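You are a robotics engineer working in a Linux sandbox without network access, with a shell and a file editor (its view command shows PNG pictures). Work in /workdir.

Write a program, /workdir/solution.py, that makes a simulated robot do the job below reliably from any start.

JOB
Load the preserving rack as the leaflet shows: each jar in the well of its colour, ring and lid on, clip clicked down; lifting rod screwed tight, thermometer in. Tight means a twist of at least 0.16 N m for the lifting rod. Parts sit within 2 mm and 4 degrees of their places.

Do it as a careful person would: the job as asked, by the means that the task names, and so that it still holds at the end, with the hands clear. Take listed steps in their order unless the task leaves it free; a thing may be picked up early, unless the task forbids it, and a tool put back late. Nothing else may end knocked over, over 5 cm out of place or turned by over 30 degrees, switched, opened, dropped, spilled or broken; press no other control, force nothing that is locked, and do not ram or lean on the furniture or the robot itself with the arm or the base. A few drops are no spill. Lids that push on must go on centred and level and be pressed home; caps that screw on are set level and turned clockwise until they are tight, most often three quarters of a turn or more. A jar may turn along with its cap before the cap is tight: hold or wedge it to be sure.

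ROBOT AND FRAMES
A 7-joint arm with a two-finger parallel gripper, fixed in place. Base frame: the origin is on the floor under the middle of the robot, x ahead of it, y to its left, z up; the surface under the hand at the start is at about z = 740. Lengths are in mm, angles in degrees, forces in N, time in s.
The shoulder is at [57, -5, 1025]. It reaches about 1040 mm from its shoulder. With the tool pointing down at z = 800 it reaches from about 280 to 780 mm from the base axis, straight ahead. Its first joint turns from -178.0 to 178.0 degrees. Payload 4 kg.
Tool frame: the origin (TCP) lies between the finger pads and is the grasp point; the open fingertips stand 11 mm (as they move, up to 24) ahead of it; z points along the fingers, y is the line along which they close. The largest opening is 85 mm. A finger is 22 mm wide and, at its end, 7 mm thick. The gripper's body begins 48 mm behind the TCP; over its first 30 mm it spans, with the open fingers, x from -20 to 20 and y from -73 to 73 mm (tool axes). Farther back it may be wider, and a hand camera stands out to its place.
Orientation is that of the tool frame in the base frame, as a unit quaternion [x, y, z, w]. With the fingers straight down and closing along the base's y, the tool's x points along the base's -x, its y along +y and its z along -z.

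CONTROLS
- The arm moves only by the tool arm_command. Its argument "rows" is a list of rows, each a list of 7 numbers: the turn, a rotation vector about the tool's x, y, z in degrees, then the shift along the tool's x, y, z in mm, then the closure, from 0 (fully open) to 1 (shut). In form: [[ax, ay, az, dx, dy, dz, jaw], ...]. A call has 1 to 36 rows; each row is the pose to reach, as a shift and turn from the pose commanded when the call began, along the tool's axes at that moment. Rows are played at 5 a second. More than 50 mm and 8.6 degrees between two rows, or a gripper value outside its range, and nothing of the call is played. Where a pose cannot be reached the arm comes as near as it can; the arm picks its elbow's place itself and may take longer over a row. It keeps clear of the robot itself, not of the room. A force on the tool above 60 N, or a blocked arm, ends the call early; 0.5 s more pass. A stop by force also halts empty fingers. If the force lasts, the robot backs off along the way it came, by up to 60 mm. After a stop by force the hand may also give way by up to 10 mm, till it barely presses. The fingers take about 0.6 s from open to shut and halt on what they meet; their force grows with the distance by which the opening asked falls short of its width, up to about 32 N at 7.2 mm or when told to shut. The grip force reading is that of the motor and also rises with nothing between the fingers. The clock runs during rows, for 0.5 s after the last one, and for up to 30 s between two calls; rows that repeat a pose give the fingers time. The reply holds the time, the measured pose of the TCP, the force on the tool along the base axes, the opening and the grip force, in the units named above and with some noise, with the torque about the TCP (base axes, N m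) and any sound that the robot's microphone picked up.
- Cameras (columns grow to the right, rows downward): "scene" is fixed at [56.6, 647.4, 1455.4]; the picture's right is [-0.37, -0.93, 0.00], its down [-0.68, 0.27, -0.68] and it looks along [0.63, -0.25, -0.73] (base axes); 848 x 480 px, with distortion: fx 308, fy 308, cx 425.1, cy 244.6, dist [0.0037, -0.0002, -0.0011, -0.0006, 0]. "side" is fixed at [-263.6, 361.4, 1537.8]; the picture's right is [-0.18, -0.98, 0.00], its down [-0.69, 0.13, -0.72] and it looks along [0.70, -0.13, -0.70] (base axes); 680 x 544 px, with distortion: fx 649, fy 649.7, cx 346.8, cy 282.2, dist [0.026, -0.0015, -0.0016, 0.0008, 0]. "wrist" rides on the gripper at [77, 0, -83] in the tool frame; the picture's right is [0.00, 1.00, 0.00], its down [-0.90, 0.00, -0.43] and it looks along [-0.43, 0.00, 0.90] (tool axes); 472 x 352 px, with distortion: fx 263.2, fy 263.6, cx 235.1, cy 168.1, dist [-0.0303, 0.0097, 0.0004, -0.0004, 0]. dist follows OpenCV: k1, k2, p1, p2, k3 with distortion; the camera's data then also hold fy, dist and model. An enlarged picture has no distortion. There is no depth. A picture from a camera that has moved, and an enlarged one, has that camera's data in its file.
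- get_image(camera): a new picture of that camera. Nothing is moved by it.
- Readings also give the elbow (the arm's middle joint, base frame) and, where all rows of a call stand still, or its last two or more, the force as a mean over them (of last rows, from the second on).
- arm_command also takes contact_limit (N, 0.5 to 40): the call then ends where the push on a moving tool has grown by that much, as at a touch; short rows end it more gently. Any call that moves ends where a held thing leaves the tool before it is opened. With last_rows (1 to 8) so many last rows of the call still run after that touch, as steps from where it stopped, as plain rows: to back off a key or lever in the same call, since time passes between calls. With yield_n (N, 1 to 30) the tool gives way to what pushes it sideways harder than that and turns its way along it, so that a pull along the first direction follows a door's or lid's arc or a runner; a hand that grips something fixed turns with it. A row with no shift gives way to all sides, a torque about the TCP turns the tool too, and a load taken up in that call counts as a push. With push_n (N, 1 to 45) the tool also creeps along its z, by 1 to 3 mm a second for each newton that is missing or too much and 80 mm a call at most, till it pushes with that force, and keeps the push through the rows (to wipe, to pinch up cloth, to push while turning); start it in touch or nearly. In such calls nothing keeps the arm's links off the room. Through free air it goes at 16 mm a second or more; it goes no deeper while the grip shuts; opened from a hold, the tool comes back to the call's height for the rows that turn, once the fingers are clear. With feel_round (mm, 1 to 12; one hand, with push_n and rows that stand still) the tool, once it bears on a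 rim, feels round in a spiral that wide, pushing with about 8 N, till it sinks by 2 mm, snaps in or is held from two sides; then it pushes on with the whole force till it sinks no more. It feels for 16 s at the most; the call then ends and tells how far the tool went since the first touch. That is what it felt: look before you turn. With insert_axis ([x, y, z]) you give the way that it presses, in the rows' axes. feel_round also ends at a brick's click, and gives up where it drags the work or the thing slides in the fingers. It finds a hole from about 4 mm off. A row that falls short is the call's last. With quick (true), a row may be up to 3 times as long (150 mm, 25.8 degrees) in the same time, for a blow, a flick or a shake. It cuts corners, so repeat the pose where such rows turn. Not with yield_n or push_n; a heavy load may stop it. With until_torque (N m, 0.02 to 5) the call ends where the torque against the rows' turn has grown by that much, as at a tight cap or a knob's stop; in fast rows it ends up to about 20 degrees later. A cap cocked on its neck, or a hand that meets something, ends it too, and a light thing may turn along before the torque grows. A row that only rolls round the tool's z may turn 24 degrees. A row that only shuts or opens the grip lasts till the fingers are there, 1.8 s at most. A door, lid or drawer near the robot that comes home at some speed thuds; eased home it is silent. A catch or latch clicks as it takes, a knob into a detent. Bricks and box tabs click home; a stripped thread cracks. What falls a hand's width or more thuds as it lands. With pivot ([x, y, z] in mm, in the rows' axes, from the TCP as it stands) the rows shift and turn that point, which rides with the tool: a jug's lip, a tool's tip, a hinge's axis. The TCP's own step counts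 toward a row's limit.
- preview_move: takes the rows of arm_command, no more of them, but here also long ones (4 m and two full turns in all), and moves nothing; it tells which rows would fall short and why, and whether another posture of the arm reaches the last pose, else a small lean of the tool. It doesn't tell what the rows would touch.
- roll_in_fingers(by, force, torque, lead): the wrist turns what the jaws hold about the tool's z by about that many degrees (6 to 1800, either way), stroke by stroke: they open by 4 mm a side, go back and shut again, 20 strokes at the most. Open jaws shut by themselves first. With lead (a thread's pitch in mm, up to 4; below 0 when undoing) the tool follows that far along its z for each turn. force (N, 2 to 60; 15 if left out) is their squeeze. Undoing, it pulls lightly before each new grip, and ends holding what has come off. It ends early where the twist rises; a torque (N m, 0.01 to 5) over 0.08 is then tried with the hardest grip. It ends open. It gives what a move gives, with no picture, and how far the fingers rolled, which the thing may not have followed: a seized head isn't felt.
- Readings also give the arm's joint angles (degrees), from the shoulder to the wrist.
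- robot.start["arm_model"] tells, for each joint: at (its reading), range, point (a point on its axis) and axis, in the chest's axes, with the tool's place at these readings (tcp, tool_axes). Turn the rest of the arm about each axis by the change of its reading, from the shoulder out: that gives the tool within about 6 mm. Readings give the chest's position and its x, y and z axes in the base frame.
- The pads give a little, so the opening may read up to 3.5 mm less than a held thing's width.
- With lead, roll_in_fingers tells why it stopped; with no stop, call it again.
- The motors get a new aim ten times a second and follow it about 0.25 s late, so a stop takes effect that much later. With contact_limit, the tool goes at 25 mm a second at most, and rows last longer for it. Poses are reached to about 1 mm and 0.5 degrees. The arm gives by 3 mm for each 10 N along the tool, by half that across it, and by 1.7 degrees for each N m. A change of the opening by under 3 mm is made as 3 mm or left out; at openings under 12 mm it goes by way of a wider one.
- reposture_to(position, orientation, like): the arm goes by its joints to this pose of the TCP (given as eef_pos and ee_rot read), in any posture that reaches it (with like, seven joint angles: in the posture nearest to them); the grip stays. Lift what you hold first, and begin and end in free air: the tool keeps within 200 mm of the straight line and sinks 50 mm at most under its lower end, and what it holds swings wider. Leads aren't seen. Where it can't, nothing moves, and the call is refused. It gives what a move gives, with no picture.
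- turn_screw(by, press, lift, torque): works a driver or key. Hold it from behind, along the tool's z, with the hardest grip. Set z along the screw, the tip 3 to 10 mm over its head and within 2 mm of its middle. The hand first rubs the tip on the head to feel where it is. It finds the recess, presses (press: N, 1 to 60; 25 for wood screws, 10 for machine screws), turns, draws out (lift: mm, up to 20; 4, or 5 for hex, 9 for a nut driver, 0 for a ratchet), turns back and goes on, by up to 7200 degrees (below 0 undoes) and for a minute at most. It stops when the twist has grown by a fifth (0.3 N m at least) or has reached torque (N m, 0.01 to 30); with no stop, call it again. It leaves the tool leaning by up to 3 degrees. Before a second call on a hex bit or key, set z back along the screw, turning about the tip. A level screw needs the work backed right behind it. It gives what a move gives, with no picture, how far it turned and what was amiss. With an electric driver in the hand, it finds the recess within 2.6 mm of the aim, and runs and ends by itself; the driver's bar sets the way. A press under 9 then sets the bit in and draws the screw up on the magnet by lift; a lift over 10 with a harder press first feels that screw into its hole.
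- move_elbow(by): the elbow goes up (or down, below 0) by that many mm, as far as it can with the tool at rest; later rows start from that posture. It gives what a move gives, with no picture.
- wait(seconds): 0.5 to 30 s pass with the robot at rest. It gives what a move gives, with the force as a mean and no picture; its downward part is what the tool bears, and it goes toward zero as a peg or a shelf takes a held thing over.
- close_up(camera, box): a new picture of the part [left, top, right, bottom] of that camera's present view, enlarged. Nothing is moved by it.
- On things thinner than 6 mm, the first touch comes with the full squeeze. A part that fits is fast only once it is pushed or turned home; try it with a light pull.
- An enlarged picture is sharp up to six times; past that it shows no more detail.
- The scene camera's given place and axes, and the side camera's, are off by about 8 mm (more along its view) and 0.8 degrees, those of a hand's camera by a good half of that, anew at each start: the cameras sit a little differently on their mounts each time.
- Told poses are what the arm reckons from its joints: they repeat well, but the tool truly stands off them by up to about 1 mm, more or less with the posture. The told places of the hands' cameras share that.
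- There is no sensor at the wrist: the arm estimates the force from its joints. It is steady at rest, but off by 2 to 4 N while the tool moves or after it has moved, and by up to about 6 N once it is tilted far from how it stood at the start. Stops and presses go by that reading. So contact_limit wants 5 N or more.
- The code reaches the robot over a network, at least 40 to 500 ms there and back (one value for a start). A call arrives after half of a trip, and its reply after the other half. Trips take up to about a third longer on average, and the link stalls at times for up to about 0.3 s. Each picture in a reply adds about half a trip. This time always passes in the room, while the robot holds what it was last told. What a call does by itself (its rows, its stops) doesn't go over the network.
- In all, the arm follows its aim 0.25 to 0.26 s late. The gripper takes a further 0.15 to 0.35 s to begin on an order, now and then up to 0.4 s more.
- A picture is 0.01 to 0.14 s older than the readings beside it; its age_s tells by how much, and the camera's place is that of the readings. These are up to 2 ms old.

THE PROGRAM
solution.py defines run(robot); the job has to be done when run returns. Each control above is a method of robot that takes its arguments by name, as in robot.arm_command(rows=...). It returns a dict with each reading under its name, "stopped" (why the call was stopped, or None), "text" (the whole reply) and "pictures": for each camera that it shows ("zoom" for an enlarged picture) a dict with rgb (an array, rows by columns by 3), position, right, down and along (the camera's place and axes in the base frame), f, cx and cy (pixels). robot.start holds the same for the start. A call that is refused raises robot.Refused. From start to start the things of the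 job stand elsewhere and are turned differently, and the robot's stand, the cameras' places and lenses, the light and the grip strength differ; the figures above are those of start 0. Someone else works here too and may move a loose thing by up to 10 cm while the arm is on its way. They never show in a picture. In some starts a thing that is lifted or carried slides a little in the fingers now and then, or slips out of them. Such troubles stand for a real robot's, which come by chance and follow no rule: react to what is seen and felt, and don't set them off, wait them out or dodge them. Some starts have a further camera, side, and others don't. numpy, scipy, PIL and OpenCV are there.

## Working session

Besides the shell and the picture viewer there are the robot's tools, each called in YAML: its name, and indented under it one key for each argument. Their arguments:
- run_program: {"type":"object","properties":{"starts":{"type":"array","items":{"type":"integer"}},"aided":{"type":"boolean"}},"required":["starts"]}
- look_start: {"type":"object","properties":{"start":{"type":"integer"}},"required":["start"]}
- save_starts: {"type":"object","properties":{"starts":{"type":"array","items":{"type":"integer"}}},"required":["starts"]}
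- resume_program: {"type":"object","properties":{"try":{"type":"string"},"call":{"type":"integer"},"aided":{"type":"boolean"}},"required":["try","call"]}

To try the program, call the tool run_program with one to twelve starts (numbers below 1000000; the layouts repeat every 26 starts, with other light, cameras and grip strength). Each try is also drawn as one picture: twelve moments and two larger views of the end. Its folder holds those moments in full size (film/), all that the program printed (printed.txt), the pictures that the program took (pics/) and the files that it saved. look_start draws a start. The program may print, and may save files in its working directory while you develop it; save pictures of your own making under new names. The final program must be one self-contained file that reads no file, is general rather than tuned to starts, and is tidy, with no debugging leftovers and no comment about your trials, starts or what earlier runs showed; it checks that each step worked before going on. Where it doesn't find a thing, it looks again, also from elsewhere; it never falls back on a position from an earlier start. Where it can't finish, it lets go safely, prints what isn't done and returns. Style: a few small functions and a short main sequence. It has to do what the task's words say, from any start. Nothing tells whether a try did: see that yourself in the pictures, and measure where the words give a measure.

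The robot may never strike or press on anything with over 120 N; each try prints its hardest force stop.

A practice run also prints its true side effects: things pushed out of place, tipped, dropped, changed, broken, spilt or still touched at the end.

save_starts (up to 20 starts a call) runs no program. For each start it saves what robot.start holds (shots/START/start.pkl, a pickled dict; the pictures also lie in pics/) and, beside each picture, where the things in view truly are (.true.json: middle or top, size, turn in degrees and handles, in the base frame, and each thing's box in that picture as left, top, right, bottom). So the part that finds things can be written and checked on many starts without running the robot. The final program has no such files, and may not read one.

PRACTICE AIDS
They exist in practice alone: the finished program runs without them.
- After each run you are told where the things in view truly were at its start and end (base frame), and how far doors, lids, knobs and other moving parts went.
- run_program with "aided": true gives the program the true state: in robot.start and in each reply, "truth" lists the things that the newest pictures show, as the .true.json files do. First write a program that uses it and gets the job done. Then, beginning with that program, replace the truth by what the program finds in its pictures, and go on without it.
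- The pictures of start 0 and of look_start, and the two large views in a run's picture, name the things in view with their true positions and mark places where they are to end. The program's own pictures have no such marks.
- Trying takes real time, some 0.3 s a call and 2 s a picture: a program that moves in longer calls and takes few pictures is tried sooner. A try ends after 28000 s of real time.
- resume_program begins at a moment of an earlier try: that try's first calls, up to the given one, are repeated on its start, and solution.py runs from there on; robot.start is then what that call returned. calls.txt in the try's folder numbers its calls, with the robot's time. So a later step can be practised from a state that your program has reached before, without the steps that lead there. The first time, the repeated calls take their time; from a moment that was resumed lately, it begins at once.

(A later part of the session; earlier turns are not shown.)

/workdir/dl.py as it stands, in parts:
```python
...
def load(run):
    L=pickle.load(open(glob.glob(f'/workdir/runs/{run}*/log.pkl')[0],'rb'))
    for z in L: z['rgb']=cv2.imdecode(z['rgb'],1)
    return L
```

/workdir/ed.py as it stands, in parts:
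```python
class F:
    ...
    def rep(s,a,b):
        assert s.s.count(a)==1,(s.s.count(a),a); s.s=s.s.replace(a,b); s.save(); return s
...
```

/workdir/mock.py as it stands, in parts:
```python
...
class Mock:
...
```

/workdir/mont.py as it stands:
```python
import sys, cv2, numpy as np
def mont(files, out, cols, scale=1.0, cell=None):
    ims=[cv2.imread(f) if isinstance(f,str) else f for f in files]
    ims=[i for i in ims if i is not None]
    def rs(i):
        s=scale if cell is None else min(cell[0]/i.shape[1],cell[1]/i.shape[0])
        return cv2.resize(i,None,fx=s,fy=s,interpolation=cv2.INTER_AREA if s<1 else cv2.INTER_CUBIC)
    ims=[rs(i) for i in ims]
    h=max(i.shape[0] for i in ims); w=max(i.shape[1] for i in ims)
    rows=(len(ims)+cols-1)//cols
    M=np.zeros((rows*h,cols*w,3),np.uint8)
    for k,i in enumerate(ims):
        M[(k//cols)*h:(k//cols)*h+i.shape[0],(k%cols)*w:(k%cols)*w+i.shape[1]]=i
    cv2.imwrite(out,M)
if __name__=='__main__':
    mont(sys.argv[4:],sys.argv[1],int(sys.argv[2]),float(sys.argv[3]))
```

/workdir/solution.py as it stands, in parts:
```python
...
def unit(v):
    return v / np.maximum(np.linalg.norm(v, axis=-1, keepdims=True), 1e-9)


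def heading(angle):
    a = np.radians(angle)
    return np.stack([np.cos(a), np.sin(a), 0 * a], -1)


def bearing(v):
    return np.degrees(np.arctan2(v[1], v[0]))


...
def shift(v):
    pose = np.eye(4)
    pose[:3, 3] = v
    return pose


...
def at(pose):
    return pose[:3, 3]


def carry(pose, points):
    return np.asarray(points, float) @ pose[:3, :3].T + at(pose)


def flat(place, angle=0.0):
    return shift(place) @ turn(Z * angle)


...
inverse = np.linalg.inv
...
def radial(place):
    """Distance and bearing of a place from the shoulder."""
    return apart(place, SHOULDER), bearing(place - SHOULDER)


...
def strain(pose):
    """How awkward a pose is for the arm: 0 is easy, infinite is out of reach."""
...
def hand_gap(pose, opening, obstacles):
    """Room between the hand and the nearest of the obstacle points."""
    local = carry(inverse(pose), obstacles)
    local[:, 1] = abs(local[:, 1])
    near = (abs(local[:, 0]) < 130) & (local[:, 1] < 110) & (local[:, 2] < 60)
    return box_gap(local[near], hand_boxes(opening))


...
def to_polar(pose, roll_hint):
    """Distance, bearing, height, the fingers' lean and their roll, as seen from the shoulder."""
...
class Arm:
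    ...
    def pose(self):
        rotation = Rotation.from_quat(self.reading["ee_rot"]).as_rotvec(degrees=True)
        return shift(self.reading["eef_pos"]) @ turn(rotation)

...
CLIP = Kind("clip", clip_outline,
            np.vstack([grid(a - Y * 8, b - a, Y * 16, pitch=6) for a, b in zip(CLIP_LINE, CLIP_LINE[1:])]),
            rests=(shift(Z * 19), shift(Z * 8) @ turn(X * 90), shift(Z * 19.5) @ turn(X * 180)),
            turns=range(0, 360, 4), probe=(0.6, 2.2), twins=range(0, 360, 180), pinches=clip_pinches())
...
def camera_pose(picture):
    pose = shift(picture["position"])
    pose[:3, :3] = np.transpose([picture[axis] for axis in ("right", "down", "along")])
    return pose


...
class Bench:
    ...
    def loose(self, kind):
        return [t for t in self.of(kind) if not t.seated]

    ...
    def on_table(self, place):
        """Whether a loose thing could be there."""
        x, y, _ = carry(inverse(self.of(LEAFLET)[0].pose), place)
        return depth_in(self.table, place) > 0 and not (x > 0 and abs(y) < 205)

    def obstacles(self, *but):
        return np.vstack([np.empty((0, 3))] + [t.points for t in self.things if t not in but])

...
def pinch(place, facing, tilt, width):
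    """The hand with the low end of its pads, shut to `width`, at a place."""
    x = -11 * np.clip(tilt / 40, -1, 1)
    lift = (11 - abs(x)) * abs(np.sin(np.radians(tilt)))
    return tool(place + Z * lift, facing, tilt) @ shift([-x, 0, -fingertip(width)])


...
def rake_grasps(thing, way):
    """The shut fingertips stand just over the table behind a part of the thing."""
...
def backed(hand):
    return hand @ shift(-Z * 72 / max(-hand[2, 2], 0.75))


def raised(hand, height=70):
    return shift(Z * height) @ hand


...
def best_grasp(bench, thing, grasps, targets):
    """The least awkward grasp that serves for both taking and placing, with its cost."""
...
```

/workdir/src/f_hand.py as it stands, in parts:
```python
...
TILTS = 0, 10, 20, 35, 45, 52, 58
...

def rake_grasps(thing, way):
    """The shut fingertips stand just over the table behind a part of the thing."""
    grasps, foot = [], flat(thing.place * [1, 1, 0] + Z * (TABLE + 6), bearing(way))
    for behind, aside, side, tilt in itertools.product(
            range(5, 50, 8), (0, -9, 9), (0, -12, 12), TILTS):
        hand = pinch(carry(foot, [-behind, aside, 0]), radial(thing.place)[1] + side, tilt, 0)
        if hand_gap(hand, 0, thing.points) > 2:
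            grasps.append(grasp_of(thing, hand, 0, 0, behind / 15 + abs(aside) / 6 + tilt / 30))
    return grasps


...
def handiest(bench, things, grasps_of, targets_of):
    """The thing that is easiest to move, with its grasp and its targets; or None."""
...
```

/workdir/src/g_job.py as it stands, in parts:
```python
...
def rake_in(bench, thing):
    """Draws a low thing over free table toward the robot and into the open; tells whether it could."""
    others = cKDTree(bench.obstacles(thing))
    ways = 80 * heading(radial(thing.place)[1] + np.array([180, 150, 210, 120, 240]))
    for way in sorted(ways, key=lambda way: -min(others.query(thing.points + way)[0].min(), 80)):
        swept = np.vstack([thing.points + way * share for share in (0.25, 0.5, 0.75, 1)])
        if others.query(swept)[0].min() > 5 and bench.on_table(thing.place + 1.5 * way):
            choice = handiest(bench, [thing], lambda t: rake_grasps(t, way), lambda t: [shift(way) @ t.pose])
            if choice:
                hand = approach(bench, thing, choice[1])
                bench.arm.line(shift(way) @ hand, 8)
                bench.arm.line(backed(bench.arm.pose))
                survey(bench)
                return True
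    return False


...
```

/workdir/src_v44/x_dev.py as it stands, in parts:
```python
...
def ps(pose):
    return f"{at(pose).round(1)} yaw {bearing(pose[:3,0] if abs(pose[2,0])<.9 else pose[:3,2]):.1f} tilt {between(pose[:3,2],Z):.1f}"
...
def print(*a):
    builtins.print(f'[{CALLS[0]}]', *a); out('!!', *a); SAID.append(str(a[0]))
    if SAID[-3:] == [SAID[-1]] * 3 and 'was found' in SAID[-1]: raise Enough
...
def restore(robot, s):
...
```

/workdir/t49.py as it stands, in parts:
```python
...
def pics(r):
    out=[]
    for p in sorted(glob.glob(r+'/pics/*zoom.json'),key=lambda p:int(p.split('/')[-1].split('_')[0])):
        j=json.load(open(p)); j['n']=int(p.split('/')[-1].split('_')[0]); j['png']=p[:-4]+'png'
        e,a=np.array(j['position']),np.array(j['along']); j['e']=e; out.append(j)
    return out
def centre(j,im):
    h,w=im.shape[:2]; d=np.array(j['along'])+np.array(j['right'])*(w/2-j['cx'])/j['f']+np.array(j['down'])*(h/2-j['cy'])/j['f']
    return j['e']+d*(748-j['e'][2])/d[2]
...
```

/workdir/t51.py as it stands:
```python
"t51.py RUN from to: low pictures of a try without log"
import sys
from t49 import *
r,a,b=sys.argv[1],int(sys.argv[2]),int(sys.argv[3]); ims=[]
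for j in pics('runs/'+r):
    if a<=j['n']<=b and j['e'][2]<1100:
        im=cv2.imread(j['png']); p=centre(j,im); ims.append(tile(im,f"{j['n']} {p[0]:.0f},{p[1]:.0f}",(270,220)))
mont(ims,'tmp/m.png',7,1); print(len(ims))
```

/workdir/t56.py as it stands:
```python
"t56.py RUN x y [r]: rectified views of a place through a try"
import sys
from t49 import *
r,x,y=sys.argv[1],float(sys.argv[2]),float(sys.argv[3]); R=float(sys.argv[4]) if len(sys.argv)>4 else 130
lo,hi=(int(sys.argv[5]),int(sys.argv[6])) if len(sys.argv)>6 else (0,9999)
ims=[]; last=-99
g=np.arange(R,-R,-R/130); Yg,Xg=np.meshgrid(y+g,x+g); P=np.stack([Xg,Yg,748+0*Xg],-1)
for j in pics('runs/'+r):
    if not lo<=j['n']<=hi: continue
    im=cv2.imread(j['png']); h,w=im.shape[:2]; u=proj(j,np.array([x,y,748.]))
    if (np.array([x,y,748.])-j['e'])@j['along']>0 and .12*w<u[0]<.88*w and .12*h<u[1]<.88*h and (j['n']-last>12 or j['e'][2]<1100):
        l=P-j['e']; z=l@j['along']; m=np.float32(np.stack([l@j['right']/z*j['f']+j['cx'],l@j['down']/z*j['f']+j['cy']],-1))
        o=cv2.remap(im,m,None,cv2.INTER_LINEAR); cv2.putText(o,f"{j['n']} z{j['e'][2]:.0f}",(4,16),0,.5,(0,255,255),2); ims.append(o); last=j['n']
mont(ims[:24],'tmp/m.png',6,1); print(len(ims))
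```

View /workdir/tmp/m.png

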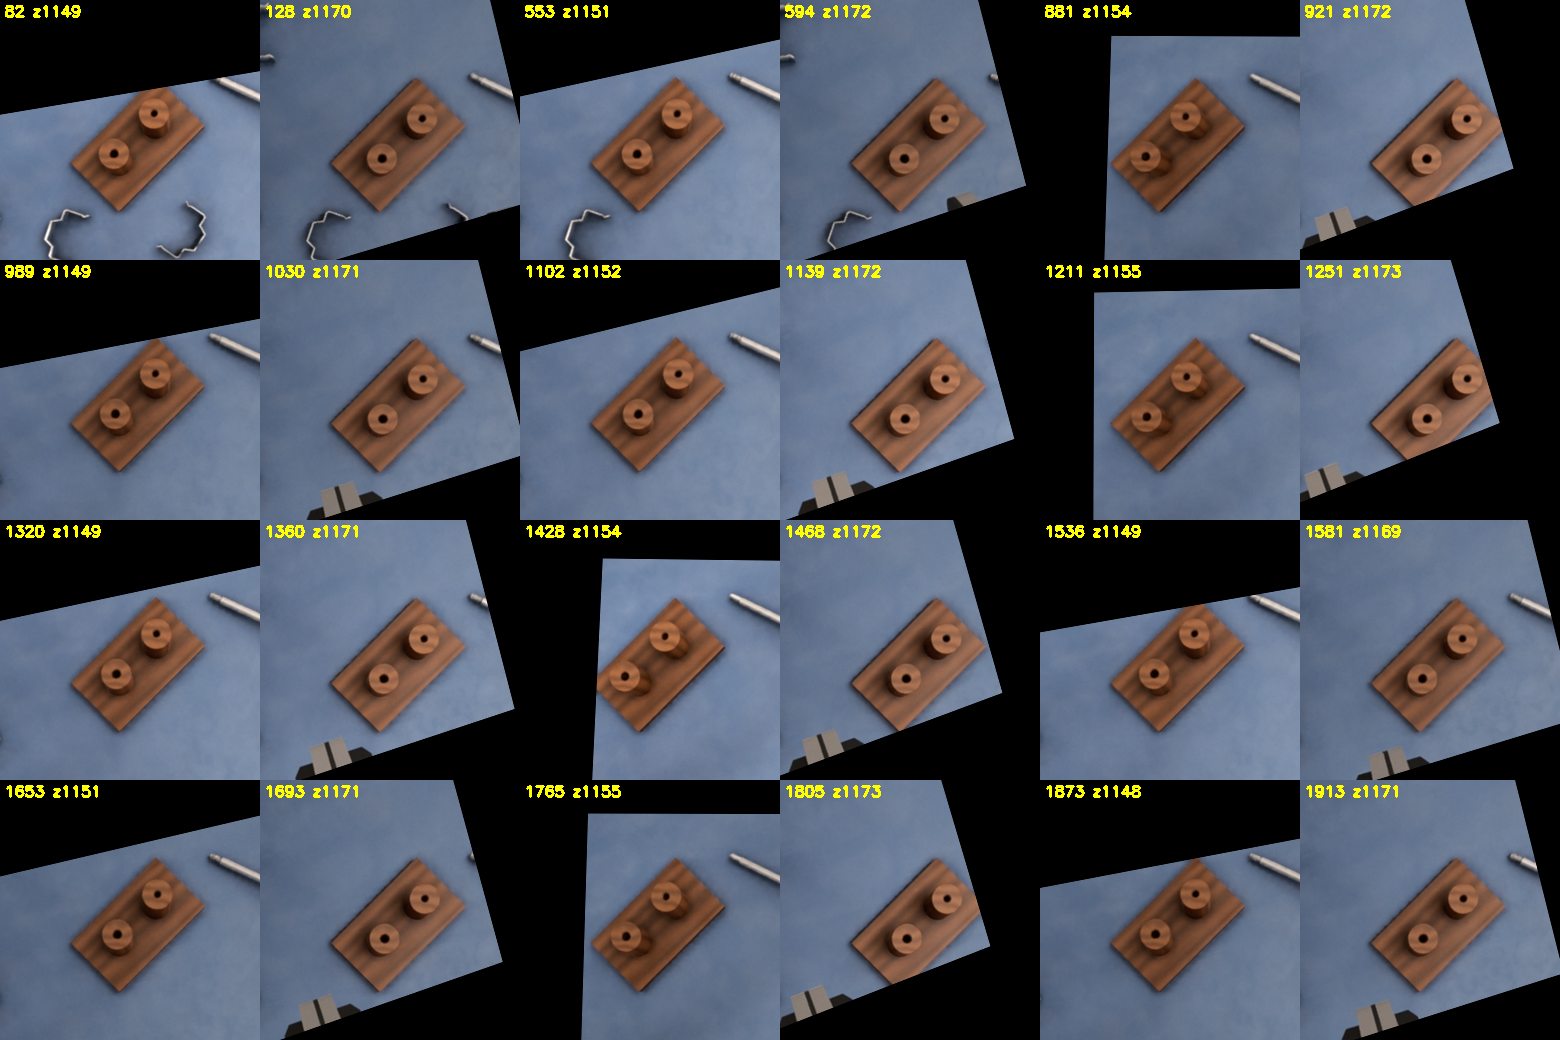

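```bash
cd /workdir && python t56.py 047_start160 920 320 130 0 1300; sed -n 760,830p runs/047_start160/calls.txt | tr '\n' ';'
```

```text
6
760 1047.4 s arm_command;761 1048.7 s preview_move;762 1053.5 s arm_command;763 1054.7 s wait;764 1054.9 s close_up;765 1056.5 s arm_command;766 1058.2 s arm_command;767 1059.2 s arm_command;768 1062.0 s arm_command;769 1063.7 s arm_command;770 1063.9 s preview_move;771 1066.4 s arm_command;772 1067.7 s reposture_to;773 1067.9 s preview_move;774 1069.8 s arm_command;775 1070.9 s wait;776 1071.1 s close_up;777 1071.4 s preview_move;778 1073.2 s arm_command;779 1074.3 s wait;780 1074.5 s close_up;781 1074.8 s preview_move;782 1076.5 s arm_command;783 1077.7 s wait;784 1077.9 s close_up;785 1078.1 s preview_move;786 1079.9 s arm_command;787 1081.1 s wait;788 1081.2 s close_up;789 1081.5 s preview_move;790 1083.1 s arm_command;791 1085.5 s reposture_to;792 1085.6 s preview_move;793 1086.9 s arm_command;794 1088.0 s wait;795 1088.2 s close_up;796 1088.5 s preview_move;797 1090.1 s arm_command;798 1091.3 s wait;799 1091.5 s close_up;800 1091.7 s preview_move;801 1093.4 s arm_command;802 1094.5 s wait;803 1094.7 s close_up;804 1094.9 s preview_move;805 1097.3 s arm_command;806 1098.5 s wait;807 1098.7 s close_up;808 1098.9 s preview_move;809 1100.8 s arm_command;810 1101.9 s wait;811 1102.1 s close_up;812 1102.4 s preview_move;813 1104.2 s arm_command;814 1105.3 s wait;815 1105.5 s close_up;816 1105.7 s preview_move;817 1107.2 s arm_command;818 1108.4 s wait;819 1108.5 s close_up;820 1108.8 s preview_move;821 1111.1 s arm_command;822 1112.2 s wait;823 1112.4 s close_up;824 1112.6 s preview_move;825 1115.0 s arm_command;826 1116.2 s wait;827 1116.3 s close_up;828 1116.6 s preview_move;829 1118.2 s arm_command;830 1119.4 s wait;
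```

View /workdir/tmp/m.png

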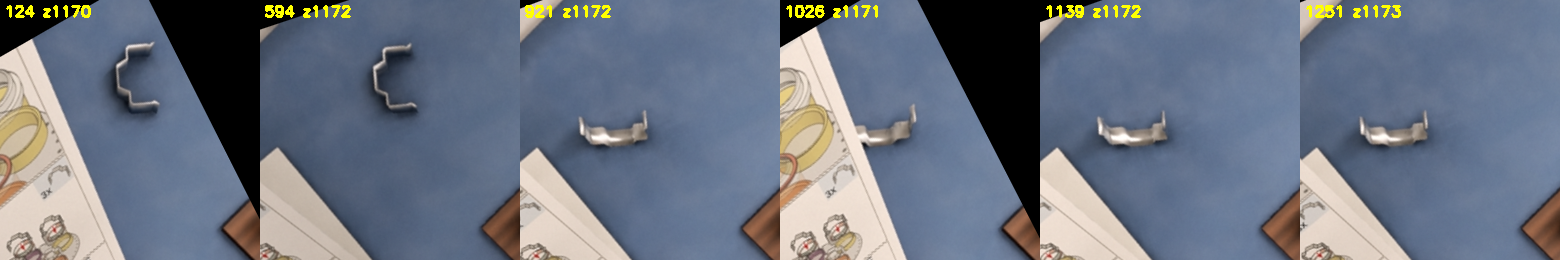

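```bash
cd /workdir && cp solution.py solution_v47.py && cp -r src src_v47 && python dev.py && sed -n 1,111p src/x_dev.py; cat src/x_run.py; cat mock.py; cat dev.py; cat src/x_t2.py
```

```text
# ================================================================ development wrapper
import pickle, time, traceback
np.set_printoptions(suppress=True, precision=1, linewidth=200)
LOG, PICS, T0 = [], [], time.time()
CALLS = [0]
def out(*a):
    with open('log.txt', 'a') as f: f.write(' '.join(map(str, (f'[{CALLS[0]}]', *a))) + '\n')
def ps(pose):
    return f"{at(pose).round(1)} yaw {bearing(pose[:3,0] if abs(pose[2,0])<.9 else pose[:3,2]):.1f} tilt {between(pose[:3,2],Z):.1f}"
_view = View.__init__
def view_init(self, picture, hand, opening, correction):
    _view(self, picture, hand, opening, correction); self.n = len(PICS)
    z = {k: v for k, v in picture.items() if k != 'rgb'}
    z.update(rgb=cv2.imencode('.png', picture['rgb'])[1], tool=hand, width=opening, correction=correction, call=CALLS[0], name=traceback.extract_stack()[-3:][0].name, fits=[], truth=TRUTH[0]); PICS.append(z)
View.__init__ = view_init
TRUTH = [None]
class Spy:
    def __init__(s, r): s.r = r; s.start = r.start; s.Refused = r.Refused
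    def __getattr__(s, n):
        def f(**k):
            CALLS[0] += 1
            r = getattr(s.r, n)(**k)
            if 'truth' in r: TRUTH[0] = r['truth']
            ex = ' | '.join(l for l in r['text'].split('\n') if not l.startswith(('time_s','eef_pos','ee_rot','force:','moment','width','gripper_force','joint','elbow','chest','truth','mean force','stopped','stops so','no fault')))
            if n == 'preview_move':
                if 'fall short' in ex: out('   preview', ex[ex.find('('):][:150])
            elif n not in ('close_up', 'wait') and (r.get('stopped') or ex or n != 'arm_command' or VERBOSE):
                st = (r.get('stopped') or '').replace('the force on the tool changed by as much as was asked', 'TOUCH').split('; the commanded')[0]
                out('  ', n[:4], r.get('eef_pos'), 'F', r.get('force'), 'w', r.get('width'), st, ex[:200], r.get('joint angles') if n != 'arm_command' else '')
            return r
        return f
VERBOSE = False
def true_near(kind, p):
    name = kind.name.split()[-1]
    c = [t for t in TRUTH[0] or [] if t['name'].endswith(name)]
    if not c: return ''
    t = min(c, key=lambda t: apart(np.array(t['centre']), p))
    return f"TRUE {t['centre']} yaw {t['yaw']} tilt {t['tilt']} z {t['foot_top_z']}" if apart(np.array(t['centre']), p) < 80 else ''
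def report(bench):
    out('cast', bench.cast.round(2).tolist(), 'correction', at(bench.correction), turn_of(bench.correction).round(2).tolist())
    for t in bench.things: out(' ', t.kind.name, ps(t.pose), f'm {t.match:.2f} v{len(t.views)}', true_near(t.kind, t.place)[:26])
def dump(bench):
    pickle.dump(PICS, open('log.pkl', 'wb'))
    pickle.dump(state(bench), open('state.pkl', 'wb'))
def state(bench):
    return dict(cast=bench.cast, correction=bench.correction, table=bench.table, mount=bench.mount, lens={k: bench.lens[k] for k in ('f', 'cx', 'cy')}, things=[(t.kind.name, t.pose, bool(t.seated)) for t in bench.things], call=CALLS[0])

_fit = fit
def fit(kind, pose, views, *a, **k):
    t = _fit(kind, pose, views, *a, **k)
    who = traceback.extract_stack()[-2].name
    if who not in ('locate', 'find_rack') and views:
        d = inverse(a[2] if len(a) > 2 else level_frame(pose))
        e = d @ t.pose @ inverse(pose) @ inverse(d)
        PICS[views[0].n]['fits'].append((kind.name, pose, t.pose, t.match))
        out(f'  {who} #{views[0].n} {kind.name} m {t.match:.2f} d', at(e), turn_of(e), ps(t.pose), true_near(kind, t.place) if len(views) == 1 else '')
    return t
_take = take
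def take(bench, thing, grasp):
    _take(bench, thing, grasp); out('  width', bench.arm.width)
_lower = lower
def lower(bench, target, *a):
    h = _lower(bench, target, *a); hand = target @ inverse(bench.arm.load.pose)
    out('  lower', to_polar(hand, 0).round(), 'err', at(bench.arm.pose) - at(hand), turn_of(inverse(hand) @ bench.arm.pose)); return h
STATES = {}
import builtins
SAID = []
class Enough(Exception): pass
def print(*a):
    builtins.print(f'[{CALLS[0]}]', *a); out('!!', *a); SAID.append(str(a[0]))
    if SAID[-3:] == [SAID[-1]] * 3 and 'was found' in SAID[-1]: raise Enough
_add = add_things
def add_things(bench, kinds, views, *a):
    n = len(bench.things); t0 = time.time(); _add(bench, kinds, views, *a); lack = [k.name for k in STOCK if bench.lacks(k)]
    if (len(STATES) or lack) and kinds != (BOARD, STAND): out('  found', *a, f'{time.time()-t0:.0f}s', ' '.join(f'{t.kind.name[:5]} {t.place[0]:.0f},{t.place[1]:.0f},{t.place[2]:.0f}:{t.match:.2f}' for t in bench.things[n:] if t.match < .8 or n > 5 and len(bench.things) - n < 4), 'LACK' * bool(lack), *lack)
_offsets = edge_offsets
def edge_offsets(view, outline, pose, reach, *a):
    r = _offsets(view, outline, pose, reach, *a)
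    if outline is rack_marks and reach == 1.5: out(f'  rackcheck #{view.n} n {len(r[3])} plain {r[3].mean() if len(r[3]) else 0:.2f}')
    return r
_approach = approach
def approach(bench, thing, grasp):
    h = thing.pose @ grasp.pose
    out('approach', thing.kind.name, 'polar', to_polar(h, 0).round(), 'open', grasp.opening, 'cost', round(grasp.cost, 1), f't {time.time()-T0:.0f}')
    return _approach(bench, thing, grasp)
KINDS = {k.name: k for k in (*STOCK, RACK, LEAFLET)}
def restore(robot, s):
    b = Bench.__new__(Bench); b.arm = Arm(robot); b.lens = dict(s['lens'], rgb=np.zeros((352, 472, 3))); b.mount = s['mount']; b.correction = s['correction']; b.table = s['table']
    b.held = None; b.lost = {}; b.tried = []; b.cast = s.get('cast', O); b.sweeps = 1; b.surveyed = b.rack_known = True; b.things = [Thing(KINDS[n], p, seated=d) for n, p, d in s['things']]; CALLS[0] = s['call']
    for t in b.things:
        if t.seated:
            c = min(WELLS, key=lambda c: apart(at(in_well(b, c, 0)), t.place)); f = {RING: seat_ring, LID: seat_lid, CLIP: seat_clip, ROD: seat_rod, THERMOMETER: seat_thermometer}.get(t.kind, seat_jar)
            t.seated = (f,) if t.kind in STICKS else (f, c)
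    for name, x, y in s.get('lost', []): b.lost[KINDS[name]] = np.array([x, y, TABLE]); b.surveyed = False
    return b
INJECT = {}
_follow = Arm.follow
def follow(self, poses, **limits):
    who = [f.name for f in traceback.extract_stack()[-4:-1]]
    p = INJECT.get(self.load.kind.name.split()[-1], 0) if self.load else 0
    share = 1 if who[-1] == 'bring' else 0.3 if 'take' in who and 'grip' not in who else 0.1 if 'lower' in who else 0
    if p and INJECT['left'] > 0 and RNG[0].random() < p * share:
        k = RNG[0].integers(1, len(poses) + 1); INJECT['left'] -= 1; was = self.opening
        _follow(self, poses[:k], **limits); name = self.load.kind.name
        self.opening = self.width + 5; _follow(self, [self.pose] * 3); self.opening = was
        _follow(self, [self.pose] * 3); out('INJECT', name, who[-2:], k, len(poses), 'from', ps(self.pose @ self.load.pose)); return True
    return _follow(self, poses, **limits)
Arm.follow = follow
RNG = [None]
def run(robot):
    bench = restore(Spy(robot), RESUME) if RESUME else Bench(Spy(robot))
    RNG[0] = np.random.default_rng(int(abs(sum(robot.start['eef_pos'])) * 1000 + bench.lens['f'] * 1e4))
    try:
        if not RESUME:
            try: recover(bench)
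            except Trouble as e: print('first survey', e)
            report(bench)
        while undone(bench):
            i = steps().index(undone(bench)[0]); STATES[i] = state(bench)
            if i >= LAST: break
            out('STEP', i, undone(bench)[0][0].__name__, *undone(bench)[0][1:])
            if not advance(bench): raise Trouble('gave up')
        else: STATES[18] = state(bench); withdraw(bench)
    except (Trouble, Enough) as e: print('TROUBLE', e)
    except Exception as e: print('CRASH', repr(e)[:150]); out(traceback.format_exc())
    finally:
        dump(bench); pickle.dump(STATES, open('states.pkl', 'wb')); out('real', time.time() - T0)
import pickle,numpy as np,json,cv2
from scipy.spatial.transform import Rotation as Rot
class Mock:
    class Refused(Exception): pass
    def __init__(s,n,S):
        s.S=S; s.start=pickle.load(open(f'/workdir/shots/{n}/start.pkl','rb')); s.start['truth']=json.load(open(f'/workdir/shots/{n}/pics/000_side.true.json'))['things']
        s.T=S.shift(s.start['eef_pos'])@S.turn(Rot.from_quat(s.start['ee_rot']).as_rotvec(degrees=True)); s.w=85; s.n=0
    def rd(s):
        s.n+=1; q=s.S.wrist_angles(s.T) or (0,0,0,0)
        return {'eef_pos':list(s.T[:3,3]),'ee_rot':list(Rot.from_matrix(s.T[:3,:3]).as_quat()),'width':s.w,'stopped':None,'text':'','joint angles':[0,0,0,*np.round(q)],'force':[0,0,0]}
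    def arm_command(s,rows,**k):
        assert 1<=len(rows)<=36; p=np.zeros(6)
        for r in rows:
            assert np.linalg.norm(r[3:6]-p[3:])<=50 and np.degrees((Rot.from_rotvec(p[:3],degrees=True).inv()*Rot.from_rotvec(r[:3],degrees=True)).magnitude())<=8.6,(r,p); p=np.array(r[:6])
        s.T=s.T@s.S.shift(p[3:])@s.S.turn(p[:3]); s.w=85*(1-rows[-1][6]); return s.rd()
    def wait(s,seconds): return s.rd()
    def preview_move(s,rows): return {'text':''}
    def reposture_to(s,position,orientation,like): s.T=s.S.shift(position)@s.S.turn(Rot.from_quat(orientation).as_rotvec(degrees=True)); return s.rd()
    def close_up(s,camera,box):
        assert 0<=box[0]<box[2]<=472 and 0<=box[1]<box[3]<=352,box
        return {'pictures':{'zoom':{'rgb':np.zeros((351,472,3),np.uint8)}}}
"dev.py [RUN STEP] [LAST]: builds solution.py for a whole try or for a resume"
import sys,os,pickle,glob,base64,zlib
a=sys.argv[1:]; last=int(a.pop()) if len(a)%2 else 99
os.system('./mk.sh src/x_dev.py src/x_run.py')
with open('solution.py','a') as f:
    if a:
        d=glob.glob(f'runs/{a[0]}*')[0]; s=pickle.load(open(d+'/states.pkl','rb'))[int(a[1])]
        s['lost']=eval(os.environ.get('LOST','[]')); f.write(f"import base64\nRESUME=pickle.loads(base64.b64decode({base64.b64encode(pickle.dumps(s))}))\nFIRST,LAST={a[1]},{last}\n"); print('resume',os.path.basename(d),'call',s['call'])
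    else: f.write(f'RESUME=None\nFIRST,LAST=0,{last}\n')
def run(robot):
    global VERBOSE
    bench = Bench(Spy(robot)); arm = bench.arm
    rng = np.random.default_rng(int(abs(sum(robot.start['eef_pos'])) * 1000))
    try:
        recover(bench); report(bench)
        for k in range(16):
            try:
                recover(bench)
                clips = sorted((c for c in bench.loose(CLIP) if abs(c.pose[2, 1]) > .95), key=lambda c: -radial(c.place)[0])
                clip = clips[k % len(clips)]
                keep = CLIP.pinches; skew = (k // len(clips)) % 2
                CLIP.pinches = [keep[2 + skew]]; gs = any_grasps(clip); CLIP.pinches = keep
                ranked = ranked_grasps(bench, clip, gs)
                if not ranked: out('TEST none', k); continue
                g = ranked[0 if k < 4 else rng.integers(min(len(ranked), 8))][1]; h = clip.pose @ g.pose
                tag = f'TEST {k} skew {skew} r {radial(clip.place)[0]:.0f} tilt {between(h[:3,2],-Z):.0f} handz {g.pose[:3,2].round(2).tolist()} at {at(g.pose).round(1).tolist()}'
                VERBOSE = True
                try: take(bench, clip, g)
                except Trouble as e: out(tag, 'FAIL', e); raise
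                finally: VERBOSE = False
                out(tag, 'OK', arm.width)
                lower(bench, clip.pose, 20); let_go(bench, settled(bench, clip.pose)); bench.tried = []
                look_again(bench, clip)
            except Trouble as e:
                out('trouble', e); bench.surveyed = False
    except Exception: out(traceback.format_exc())
    dump(bench)
```

```bash
cd /workdir && grep -l "rake" runs/*/log.txt 2>/dev/null; for d in runs/*; do n=${d##*start}; if [ $((n%26)) = 4 ]; then echo $d $(ls $d | tr '\n' ' '); fi; done
```

```text
runs/024_start4 calls.txt film film.png log.pkl log.txt pics printed.txt solution.py state.pkl states.pkl
runs/025_start4 calls.txt film film.png log.pkl log.txt pics printed.txt solution.py state.pkl states.pkl
runs/026_start4 calls.txt film film.png log.pkl log.txt pics printed.txt solution.py state.pkl
runs/030_start4 calls.txt film film.png log.pkl log.txt pics printed.txt solution.py state.pkl states.pkl
runs/038_start56 calls.txt film film.png log.pkl log.txt pics printed.txt solution.py state.pkl states.pkl
runs/042_start82 calls.txt film film.png log.pkl log.txt pics printed.txt solution.py state.pkl states.pkl
runs/044_start108 calls.txt film film.png pics printed.txt solution.py
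runs/045_start82 calls.txt film film.png log.pkl log.txt pics printed.txt solution.py state.pkl
runs/047_start134 calls.txt film film.png pics printed.txt solution.py
runs/047_start160 calls.txt film film.png pics printed.txt solution.py
```

```bash
cd /workdir && cat > t57.py <<'EOF'
import sys,pickle,glob,mock,numpy as np, solution as S
from solution import *
s=pickle.load(open('runs/042_start82/states.pkl','rb'))
print(s.keys())
st=s[15]; m=mock.Mock(4,S); b=S.restore(m,st)
for t in b.things:
    if not t.seated: print(t.kind.name,ps(t.pose), np.round(radial(t.place)))
clip=b.loose(CLIP)[0]
others=cKDTree(b.obstacles(clip))
for a in (180,150,210,120,240):
    way=80*heading(radial(clip.place)[1]+a); swept=np.vstack([clip.points+way*k for k in (.25,.5,.75,1)])
    c,g=best_grasp(b,clip,rake_grasps(clip,way),[shift(way)@clip.pose])
    print(a,way.round(),'end gap',others.query(clip.points+way)[0].min().round(),'swept',others.query(swept)[0].min().round(),b.on_table(clip.place+1.5*way),c, g and (to_polar(clip.pose@g.pose,0).round(), at(clip.pose@g.pose).round()))
EOF
python t57.py; python t56.py 047_start134 920 320 130 0 3000; cp tmp/m.png tmp/m2.png; python t51.py 047_start160 830 880
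```

```text
[0] dict_keys([0, 1, 2, 3, 4, 5, 6, 7, 8, 9, 10, 11, 12, 13, 14, 15])
[624] rack [529.8 248.  740. ] yaw 45.1 tilt 0.0 [531.  28.]
[624] leaflet [621.8 473.1 740. ] yaw 40.2 tilt 0.0 [735.  40.]
[624] stand [844.7 153.1 740. ] yaw 135.1 tilt 0.0 [799.  11.]
[624] ring board [456.4 478.  740. ] yaw 133.7 tilt 0.0 [621.  50.]
[624] lifting rod [866.2 -42.  755.8] yaw -118.1 tilt 84.5 [807.  -3.]
[624] clip [968.5 316.1 748. ] yaw -175.1 tilt 90.0 [962.  19.]
[624] thermometer [671.8 162.1 760.6] yaw 43.0 tilt 80.0 [633.  15.]
[624] 180 [-76. -26.   0.] end gap 55.0 swept 55.0 True 6.1631065818957165 (array([955.,  19., 770.,  -0., -52.,   0.]), array([962., 314., 770.]))
[624] 150 [-79.  15.   0.] end gap 47.0 swept 47.0 True 9.507425843742944 (array([957.,  18., 770.,  12., -51.,  13.]), array([969., 298., 770.]))
[624] 210 [-52. -61.   0.] end gap 47.0 swept 47.0 True 9.400010553879806 (array([958.,  19., 770.,   0., -52.,   0.]), array([967., 310., 770.]))
[624] 120 [-61.  52.   0.] end gap 30.0 swept 30.0 True inf None
[624] 240 [-15. -79.   0.] end gap 61.0 swept 61.0 True 9.771103601399759 (array([965.,  22., 770.,   9., -51.,  10.]), array([958., 356., 770.]))
6Traceback (most recent call last):
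  File "/workdir/t51.py", line 8, in <module>
    mont(ims,'tmp/m.png',7,1); print(len(ims))
    ~~~~^^^^^^^^^^^^^^^^^^^^^
  File "/workdir/mont.py", line 9, in mont
    h=max(i.shape[0] for i in ims); w=max(i.shape[1] for i in ims)
ValueError: max() iterable argument is empty
```

View /workdir/tmp/m2.png

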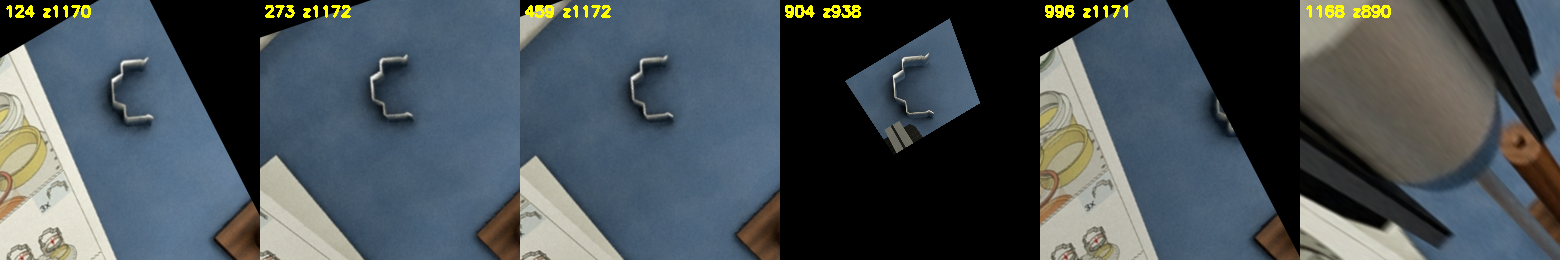

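```bash
cd /workdir && cat > /tmp/a.py <<'EOF'
import sys; sys.path.insert(0,'/workdir')
from t49 import *
import solution as S,pickle
st=pickle.load(open('runs/042_start82/states.pkl','rb'))[15]
for r,a,b in (('047_start160',780,860),('047_start134',880,1100)):
  for j in pics('runs/'+r):
    if a<=j['n']<=b and j['e'][2]<1100:
        hand=S.camera_pose(j)@S.inverse(st['mount']); im=cv2.imread(j['png'])
        fwd=hand@S.shift(S.Z*72/max(-hand[2,2],.75))
        print(r,j['n'],centre(j,im).round(),'hand',S.at(hand).round(),'fwd',S.at(fwd).round(),S.to_polar(fwd,0).round())
EOF
python /tmp/a.py; python t56.py 047_start160 960 315 110 500 930; cp tmp/m.png tmp/m2.png; python t56.py 047_start134 950 270 110 800 1100; python - <<'EOF'
import cv2,numpy as np
a,b=cv2.imread('/workdir/tmp/m2.png'),cv2.imread('/workdir/tmp/m.png'); w=max(a.shape[1],b.shape[1])
f=lambda i:np.pad(i,((0,0),(0,w-i.shape[1]),(0,0))); cv2.imwrite('/workdir/tmp/m.png',np.vstack([f(a),f(b)]))
EOF
```

```text
047_start160 797 [639. -27. 748.] hand [639. -24. 866.] fwd [639. -24. 794.] [579.  -2. 794.  -0.   0.   0.]
047_start160 806 [521. 252. 748.] hand [531. 315. 902.] fwd [531. 316. 830.] [567.  34. 830.   0.  -0. -79.]
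047_start160 821 [966. 314. 748.] hand [891. 290. 828.] fwd [963. 314. 769.] [956.  19. 769.  -0. -52.   0.]
047_start134 880 [632. -25. 748.] hand [640. -24. 866.] fwd [640. -24. 794.] [580.  -2. 794.  -0.  -0.   0.]
047_start134 889 [524. 256. 748.] hand [530. 314. 900.] fwd [530. 314. 828.] [565.  34. 828.  -0.  -0. -79.]
047_start134 904 [957. 311. 748.] hand [891. 313. 827.] fwd [956. 352. 767.] [962.  21. 767.   8. -51.   9.]
047_start134 1017 [587. 251. 748.] hand [548. 224. 956.] fwd [564. 232. 884.] [555.  25. 884.   0. -14.  -0.]
047_start134 1021 [950. 253. 748.] hand [849. 243. 835.] fwd [917. 245. 767.] [891.  16. 767. -11. -43. -14.]
047_start134 1038 [690.  18. 748.] hand [652.  75. 830.] fwd [687.  16. 762.] [628.   2. 762. -39. -22. -61.]
047_start134 1055 [633. -25. 748.] hand [640. -23. 866.] fwd [639. -23. 794.] [580.  -2. 794.   0.   0.  -1.]
047_start134 1064 [542. 242. 748.] hand [595. 248. 899.] fwd [596. 248. 827.] [590.  25. 827.  -0.  -0. -70.]
047_start134 1078 [887.   8. 748.] hand [844.   0. 844.] fwd [871. -13. 772.] [811.  -1. 772. -10. -20.  65.]
047_start134 1095 [685. -29. 748.] hand [ 676. -146.  834.] fwd [684. -79. 766.] [629.  -7. 766.  45.   0.  91.]
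3
3
```

View /workdir/tmp/m.png

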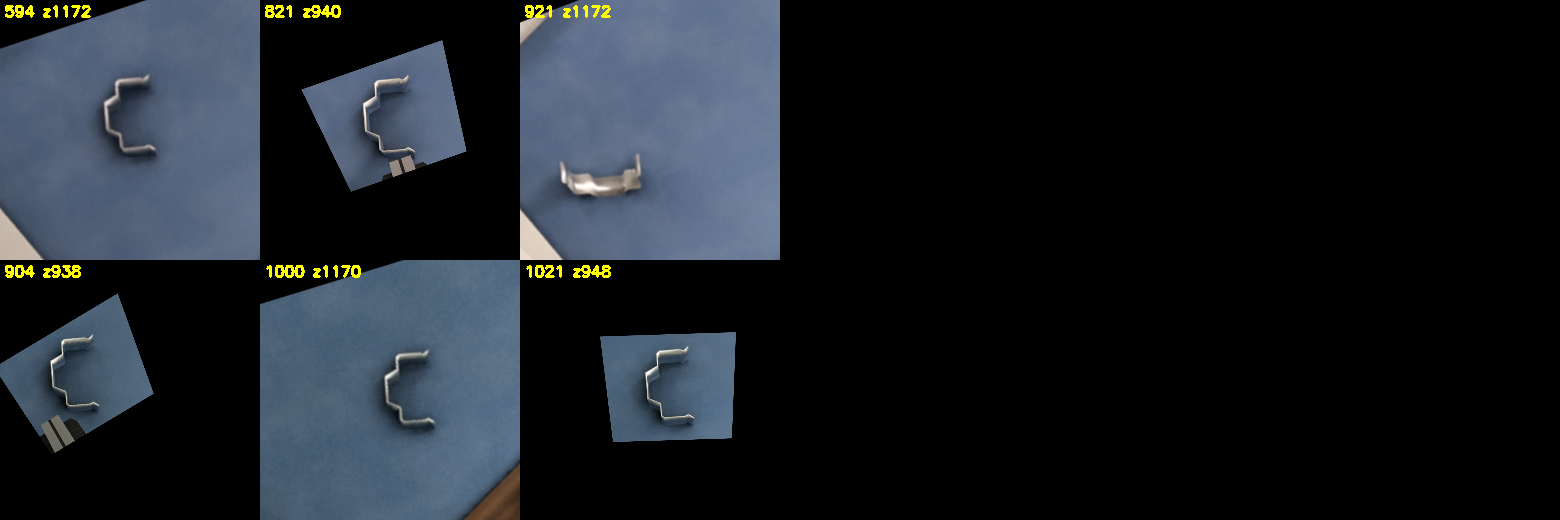

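```bash
cd /workdir && cat > /tmp/e2.py <<'EOF'
from ed import F
F('f_hand.py').rep('''def rake_grasps(thing, way):
    """The shut fingertips stand just over the table behind a part of the thing."""
''','''def rake_grasps(thing, way, overhang):
    """The shut fingertips stand just over the table behind a part of the thing, leaning over it so far."""
''')
F('f_hand.py').rep('''range(5, 50, 8), (0, -9, 9), (0, -12, 12), TILTS):''','''range(5, 50, 8), (0, -9, 9), (0, -12, 12, -24, 24), TILTS):''')
F('f_hand.py').rep('''        if hand_gap(hand, 0, thing.points) > 2:
''','''        if -unit(way) @ hand[:3, 2] < overhang and hand_gap(hand, 0, thing.points) > 2:
''')
F('g_job.py').rep('''    ways = 80 * heading(radial(thing.place)[1] + np.array([180, 150, 210, 120, 240]))
    for way in sorted(ways, key=lambda way: -min(others.query(thing.points + way)[0].min(), 80)):
''','''    ways = sorted(80 * heading(radial(thing.place)[1] + np.array([180, 150, 210, 120, 240, 100, 260])),
                  key=lambda way: -min(others.query(thing.points + way)[0].min(), 80))
    for overhang, way in itertools.product((0.4, 1), ways):     # fingers that lean over a thing may tip it
''')
F('g_job.py').rep('''            choice = handiest(bench, [thing], lambda t: rake_grasps(t, way), lambda t: [shift(way) @ t.pose])
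''','''            choice = handiest(bench, [thing], lambda t: rake_grasps(t, way, overhang),
                              lambda t: [shift(way) @ t.pose])
''')
EOF
PYTHONPATH=/workdir python /tmp/e2.py; python dev.py; cat > t57.py <<'EOF'
import sys,pickle,glob,mock,time,numpy as np, solution as S
from solution import *
s=pickle.load(open('runs/042_start82/states.pkl','rb'))
st=s[15]; m=mock.Mock(4,S); b=S.restore(m,st)
clip=b.loose(CLIP)[0]
for pose in (clip.pose, flat([912,355,740],97)@CLIP.rests[2]):
  clip.pose=pose; others=cKDTree(b.obstacles(clip)); print(ps(pose))
  for a in (180,150,210,120,240,100,260):
    way=80*heading(radial(clip.place)[1]+a); swept=np.vstack([clip.points+way*k for k in (.25,.5,.75,1)])
    for o in (.4,1):
      t0=time.time(); c,g=best_grasp(b,clip,rake_grasps(clip,way,o),[shift(way)@clip.pose])
      print(a,o,way.round(),'end gap',others.query(clip.points+way)[0].min().round(),'swept',others.query(swept)[0].min().round(),b.on_table(clip.place+1.5*way),round(c,1), g and (to_polar(clip.pose@g.pose,0).round(), at(clip.pose@g.pose).round()),round(time.time()-t0,1))
EOF
python t57.py
```

```text
[624] [968.5 316.1 748. ] yaw -175.1 tilt 90.0
[624] 180 0.4 [-76. -26.   0.] end gap 55.0 swept 55.0 True inf None 0.1
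[624] 180 1 [-76. -26.   0.] end gap 55.0 swept 55.0 True 6.2 (array([955.,  19., 770.,  -0., -52.,   0.]), array([962., 314., 770.])) 0.1
[624] 150 0.4 [-79.  15.   0.] end gap 47.0 swept 47.0 True inf None 0.1
[624] 150 1 [-79.  15.   0.] end gap 47.0 swept 47.0 True 9.5 (array([957.,  18., 770.,  12., -51.,  13.]), array([969., 298., 770.])) 0.2
[624] 210 0.4 [-52. -61.   0.] end gap 47.0 swept 47.0 True inf None 0.1
[624] 210 1 [-52. -61.   0.] end gap 47.0 swept 47.0 True 9.4 (array([958.,  19., 770.,   0., -52.,   0.]), array([967., 310., 770.])) 0.1
[624] 120 0.4 [-61.  52.   0.] end gap 30.0 swept 30.0 True 7.5 (array([952.,  17., 768.,  25., -52.,  26.]), array([968., 286., 768.])) 0.2
[624] 120 1 [-61.  52.   0.] end gap 30.0 swept 30.0 True 7.5 (array([952.,  17., 768.,  25., -52.,  26.]), array([968., 286., 768.])) 0.2
[624] 240 0.4 [-15. -79.   0.] end gap 61.0 swept 61.0 True inf None 0.1
[624] 240 1 [-15. -79.   0.] end gap 61.0 swept 61.0 True 9.8 (array([965.,  22., 770.,   9., -51.,  10.]), array([958., 356., 770.])) 0.1
[624] 100 0.4 [-39.  70.   0.] end gap 30.0 swept 30.0 True 6.8 (array([951.,  18., 768.,  25., -53.,  25.]), array([964., 295., 768.])) 0.3
[624] 100 1 [-39.  70.   0.] end gap 30.0 swept 30.0 True 6.8 (array([951.,  18., 768.,  25., -53.,  25.]), array([964., 295., 768.])) 0.3
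[624] 260 0.4 [ 13. -79.   0.] end gap 80.0 swept 80.0 True 7.9 (array([959.,  22., 770.,   9., -51.,  10.]), array([951., 354., 770.])) 0.1
[624] 260 1 [ 13. -79.   0.] end gap 80.0 swept 80.0 True 7.9 (array([959.,  22., 770.,   9., -51.,  10.]), array([951., 354., 770.])) 0.1
[624] [912.  355.  759.5] yaw 97.0 tilt 180.0
[624] 180 0.4 [-74. -31.   0.] end gap 17.0 swept 17.0 True inf None 0.1
[624] 180 1 [-74. -31.   0.] end gap 17.0 swept 17.0 True inf None 0.1
[624] 150 0.4 [-79.  10.   0.] end gap 3.0 swept 3.0 False inf None 0.1
[624] 150 1 [-79.  10.   0.] end gap 3.0 swept 3.0 False inf None 0.1
[624] 210 0.4 [-49. -64.   0.] end gap 48.0 swept 43.0 True inf None 0.1
[624] 210 1 [-49. -64.   0.] end gap 48.0 swept 43.0 True inf None 0.1
[624] 120 0.4 [-64.  49.   0.] end gap 3.0 swept 3.0 False inf None 0.1
[624] 120 1 [-64.  49.   0.] end gap 3.0 swept 3.0 False inf None 0.1
[624] 240 0.4 [-10. -79.   0.] end gap 63.0 swept 52.0 True inf None 0.1
[624] 240 1 [-10. -79.   0.] end gap 63.0 swept 52.0 True inf None 0.1
[624] 100 0.4 [-43.  67.   0.] end gap 3.0 swept 3.0 False inf None 0.1
[624] 100 1 [-43.  67.   0.] end gap 3.0 swept 3.0 False inf None 0.1
[624] 260 0.4 [ 17. -78.   0.] end gap 84.0 swept 56.0 True inf None 0.1
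[624] 260 1 [ 17. -78.   0.] end gap 84.0 swept 56.0 True inf None 0.1
```

```bash
cd /workdir && cat > /tmp/b.py <<'EOF'
import sys,pickle,glob,time,numpy as np; sys.path.insert(0,'/workdir')
import mock, solution as S
from solution import *
s=pickle.load(open('runs/042_start82/states.pkl','rb'))
st=s[15]; m=mock.Mock(4,S); b=S.restore(m,st)
clip=b.loose(CLIP)[0]; clip.pose=flat([912,355,740],97)@CLIP.rests[2]; obs=b.obstacles(clip)
way=80*heading(radial(clip.place)[1]+260)
for side in (12,24,30,36,45):
  for tilt in (35,45,52,58):
    foot=flat(clip.place*[1,1,0]+Z*746,bearing(way))
    for behind in (45,):
      hand=pinch(carry(foot,[-behind,0,0]),radial(clip.place)[1]+side,tilt,0)
      print(side,tilt,'self',hand_gap(hand,0,clip.points).round(),'gap',[hand_gap(p,0,obs).round() for p in (hand,backed(hand),raised(hand))],'strain',[np.round(strain(p),1) for p in (hand,backed(hand),raised(hand),shift(way)@hand)])
for p in CLIP.pinches: print(p)
EOF
python /tmp/b.py | sed 's/np.float64//g'
```

```text
[624] 12 35 self -7.0 gap [(-15.0), (-11.0), (-20.0)] strain [(inf), (0.0), (inf), (inf)]
[624] 12 45 self -6.0 gap [(-18.0), (-6.0), (-16.0)] strain [(0.1), (0.6), (0.1), (0.1)]
[624] 12 52 self -4.0 gap [(-19.0), (-11.0), (-15.0)] strain [(1.0), (2.0), (0.7), (0.7)]
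[624] 12 58 self -1.0 gap [(-20.0), (-11.0), (-16.0)] strain [(2.4), (2.7), (1.6), (1.8)]
[624] 24 35 self -6.0 gap [(-11.0), (-6.0), (-12.0)] strain [(inf), (0.6), (inf), (inf)]
[624] 24 45 self -7.0 gap [(-7.0), (2.0), (-17.0)] strain [(0.8), (0.2), (0.8), (0.6)]
[624] 24 52 self -5.0 gap [(-6.0), (3.0), (-17.0)] strain [(0.2), (0.3), (0.2), (0.2)]
[624] 24 58 self -4.0 gap [(-5.0), (3.0), (-20.0)] strain [(0.5), (1.2), (0.2), (0.4)]
[624] 30 35 self -7.0 gap [(-9.0), (-3.0), (-15.0)] strain [(inf), (inf), (inf), (inf)]
[624] 30 45 self -6.0 gap [(1.0), (10.0), (-16.0)] strain [(inf), (0.2), (inf), (inf)]
[624] 30 52 self -6.0 gap [(3.0), (12.0), (-19.0)] strain [(0.3), (0.2), (0.2), (0.4)]
[624] 30 58 self -4.0 gap [(3.0), (14.0), (-19.0)] strain [(0.2), (0.7), (0.2), (0.2)]
[624] 36 35 self -7.0 gap [(-5.0), (1.0), (-17.0)] strain [(inf), (inf), (inf), (inf)]
[624] 36 45 self -7.0 gap [(3.0), (18.0), (-17.0)] strain [(inf), (0.2), (inf), (inf)]
[624] 36 52 self -6.0 gap [(1.0), (20.0), (-15.0)] strain [(inf), (0.2), (inf), (inf)]
[624] 36 58 self -4.0 gap [(0.0), (22.0), (-14.0)] strain [(0.7), (0.3), (0.4), (1.0)]
[624] 45 35 self -7.0 gap [(1.0), (8.0), (-11.0)] strain [(inf), (inf), (inf), (inf)]
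[624] 45 45 self -7.0 gap [(5.0), (26.0), (-7.0)] strain [(inf), (inf), (inf), (inf)]
[624] 45 52 self -5.0 gap [(5.0), (31.0), (-5.0)] strain [(inf), (0.7), (inf), (inf)]
[624] 45 58 self -5.0 gap [(7.0), (33.0), (-3.0)] strain [(inf), (0.2), (inf), (inf)]
[624] Pinch(place=array([0., 0., 2.]), across=array([1., 0., 0.]), width=60, depth=6.3, room=16, cost=0)
[624] Pinch(place=array([0., 0., 2.]), across=array([1., 0., 0.]), width=60, depth=6.3, room=8, cost=1)
[624] Pinch(place=array([-1.2,  0. , -5.4]), across=array([0.9, 0. , 0.4]), width=(65.71050919286604), depth=6.3, room=13, cost=3)
[624] Pinch(place=array([-9.8,  0. ,  0.1]), across=array([0.7, 0. , 0.7]), width=(57.2825905587154), depth=6.3, room=13, cost=3)
[624] Pinch(place=array([ 0.,  0., 15.]), across=array([0., 1., 0.]), width=16, depth=6, room=10, cost=2)
[624] Pinch(place=array([28.,  0., -9.]), across=array([0., 1., 0.]), width=16, depth=6, room=10, cost=2)
[624] Pinch(place=array([30. ,  0. , -4.6]), across=array([-0.,  0.,  1.]), width=28, depth=6.3, room=14, cost=3)
```

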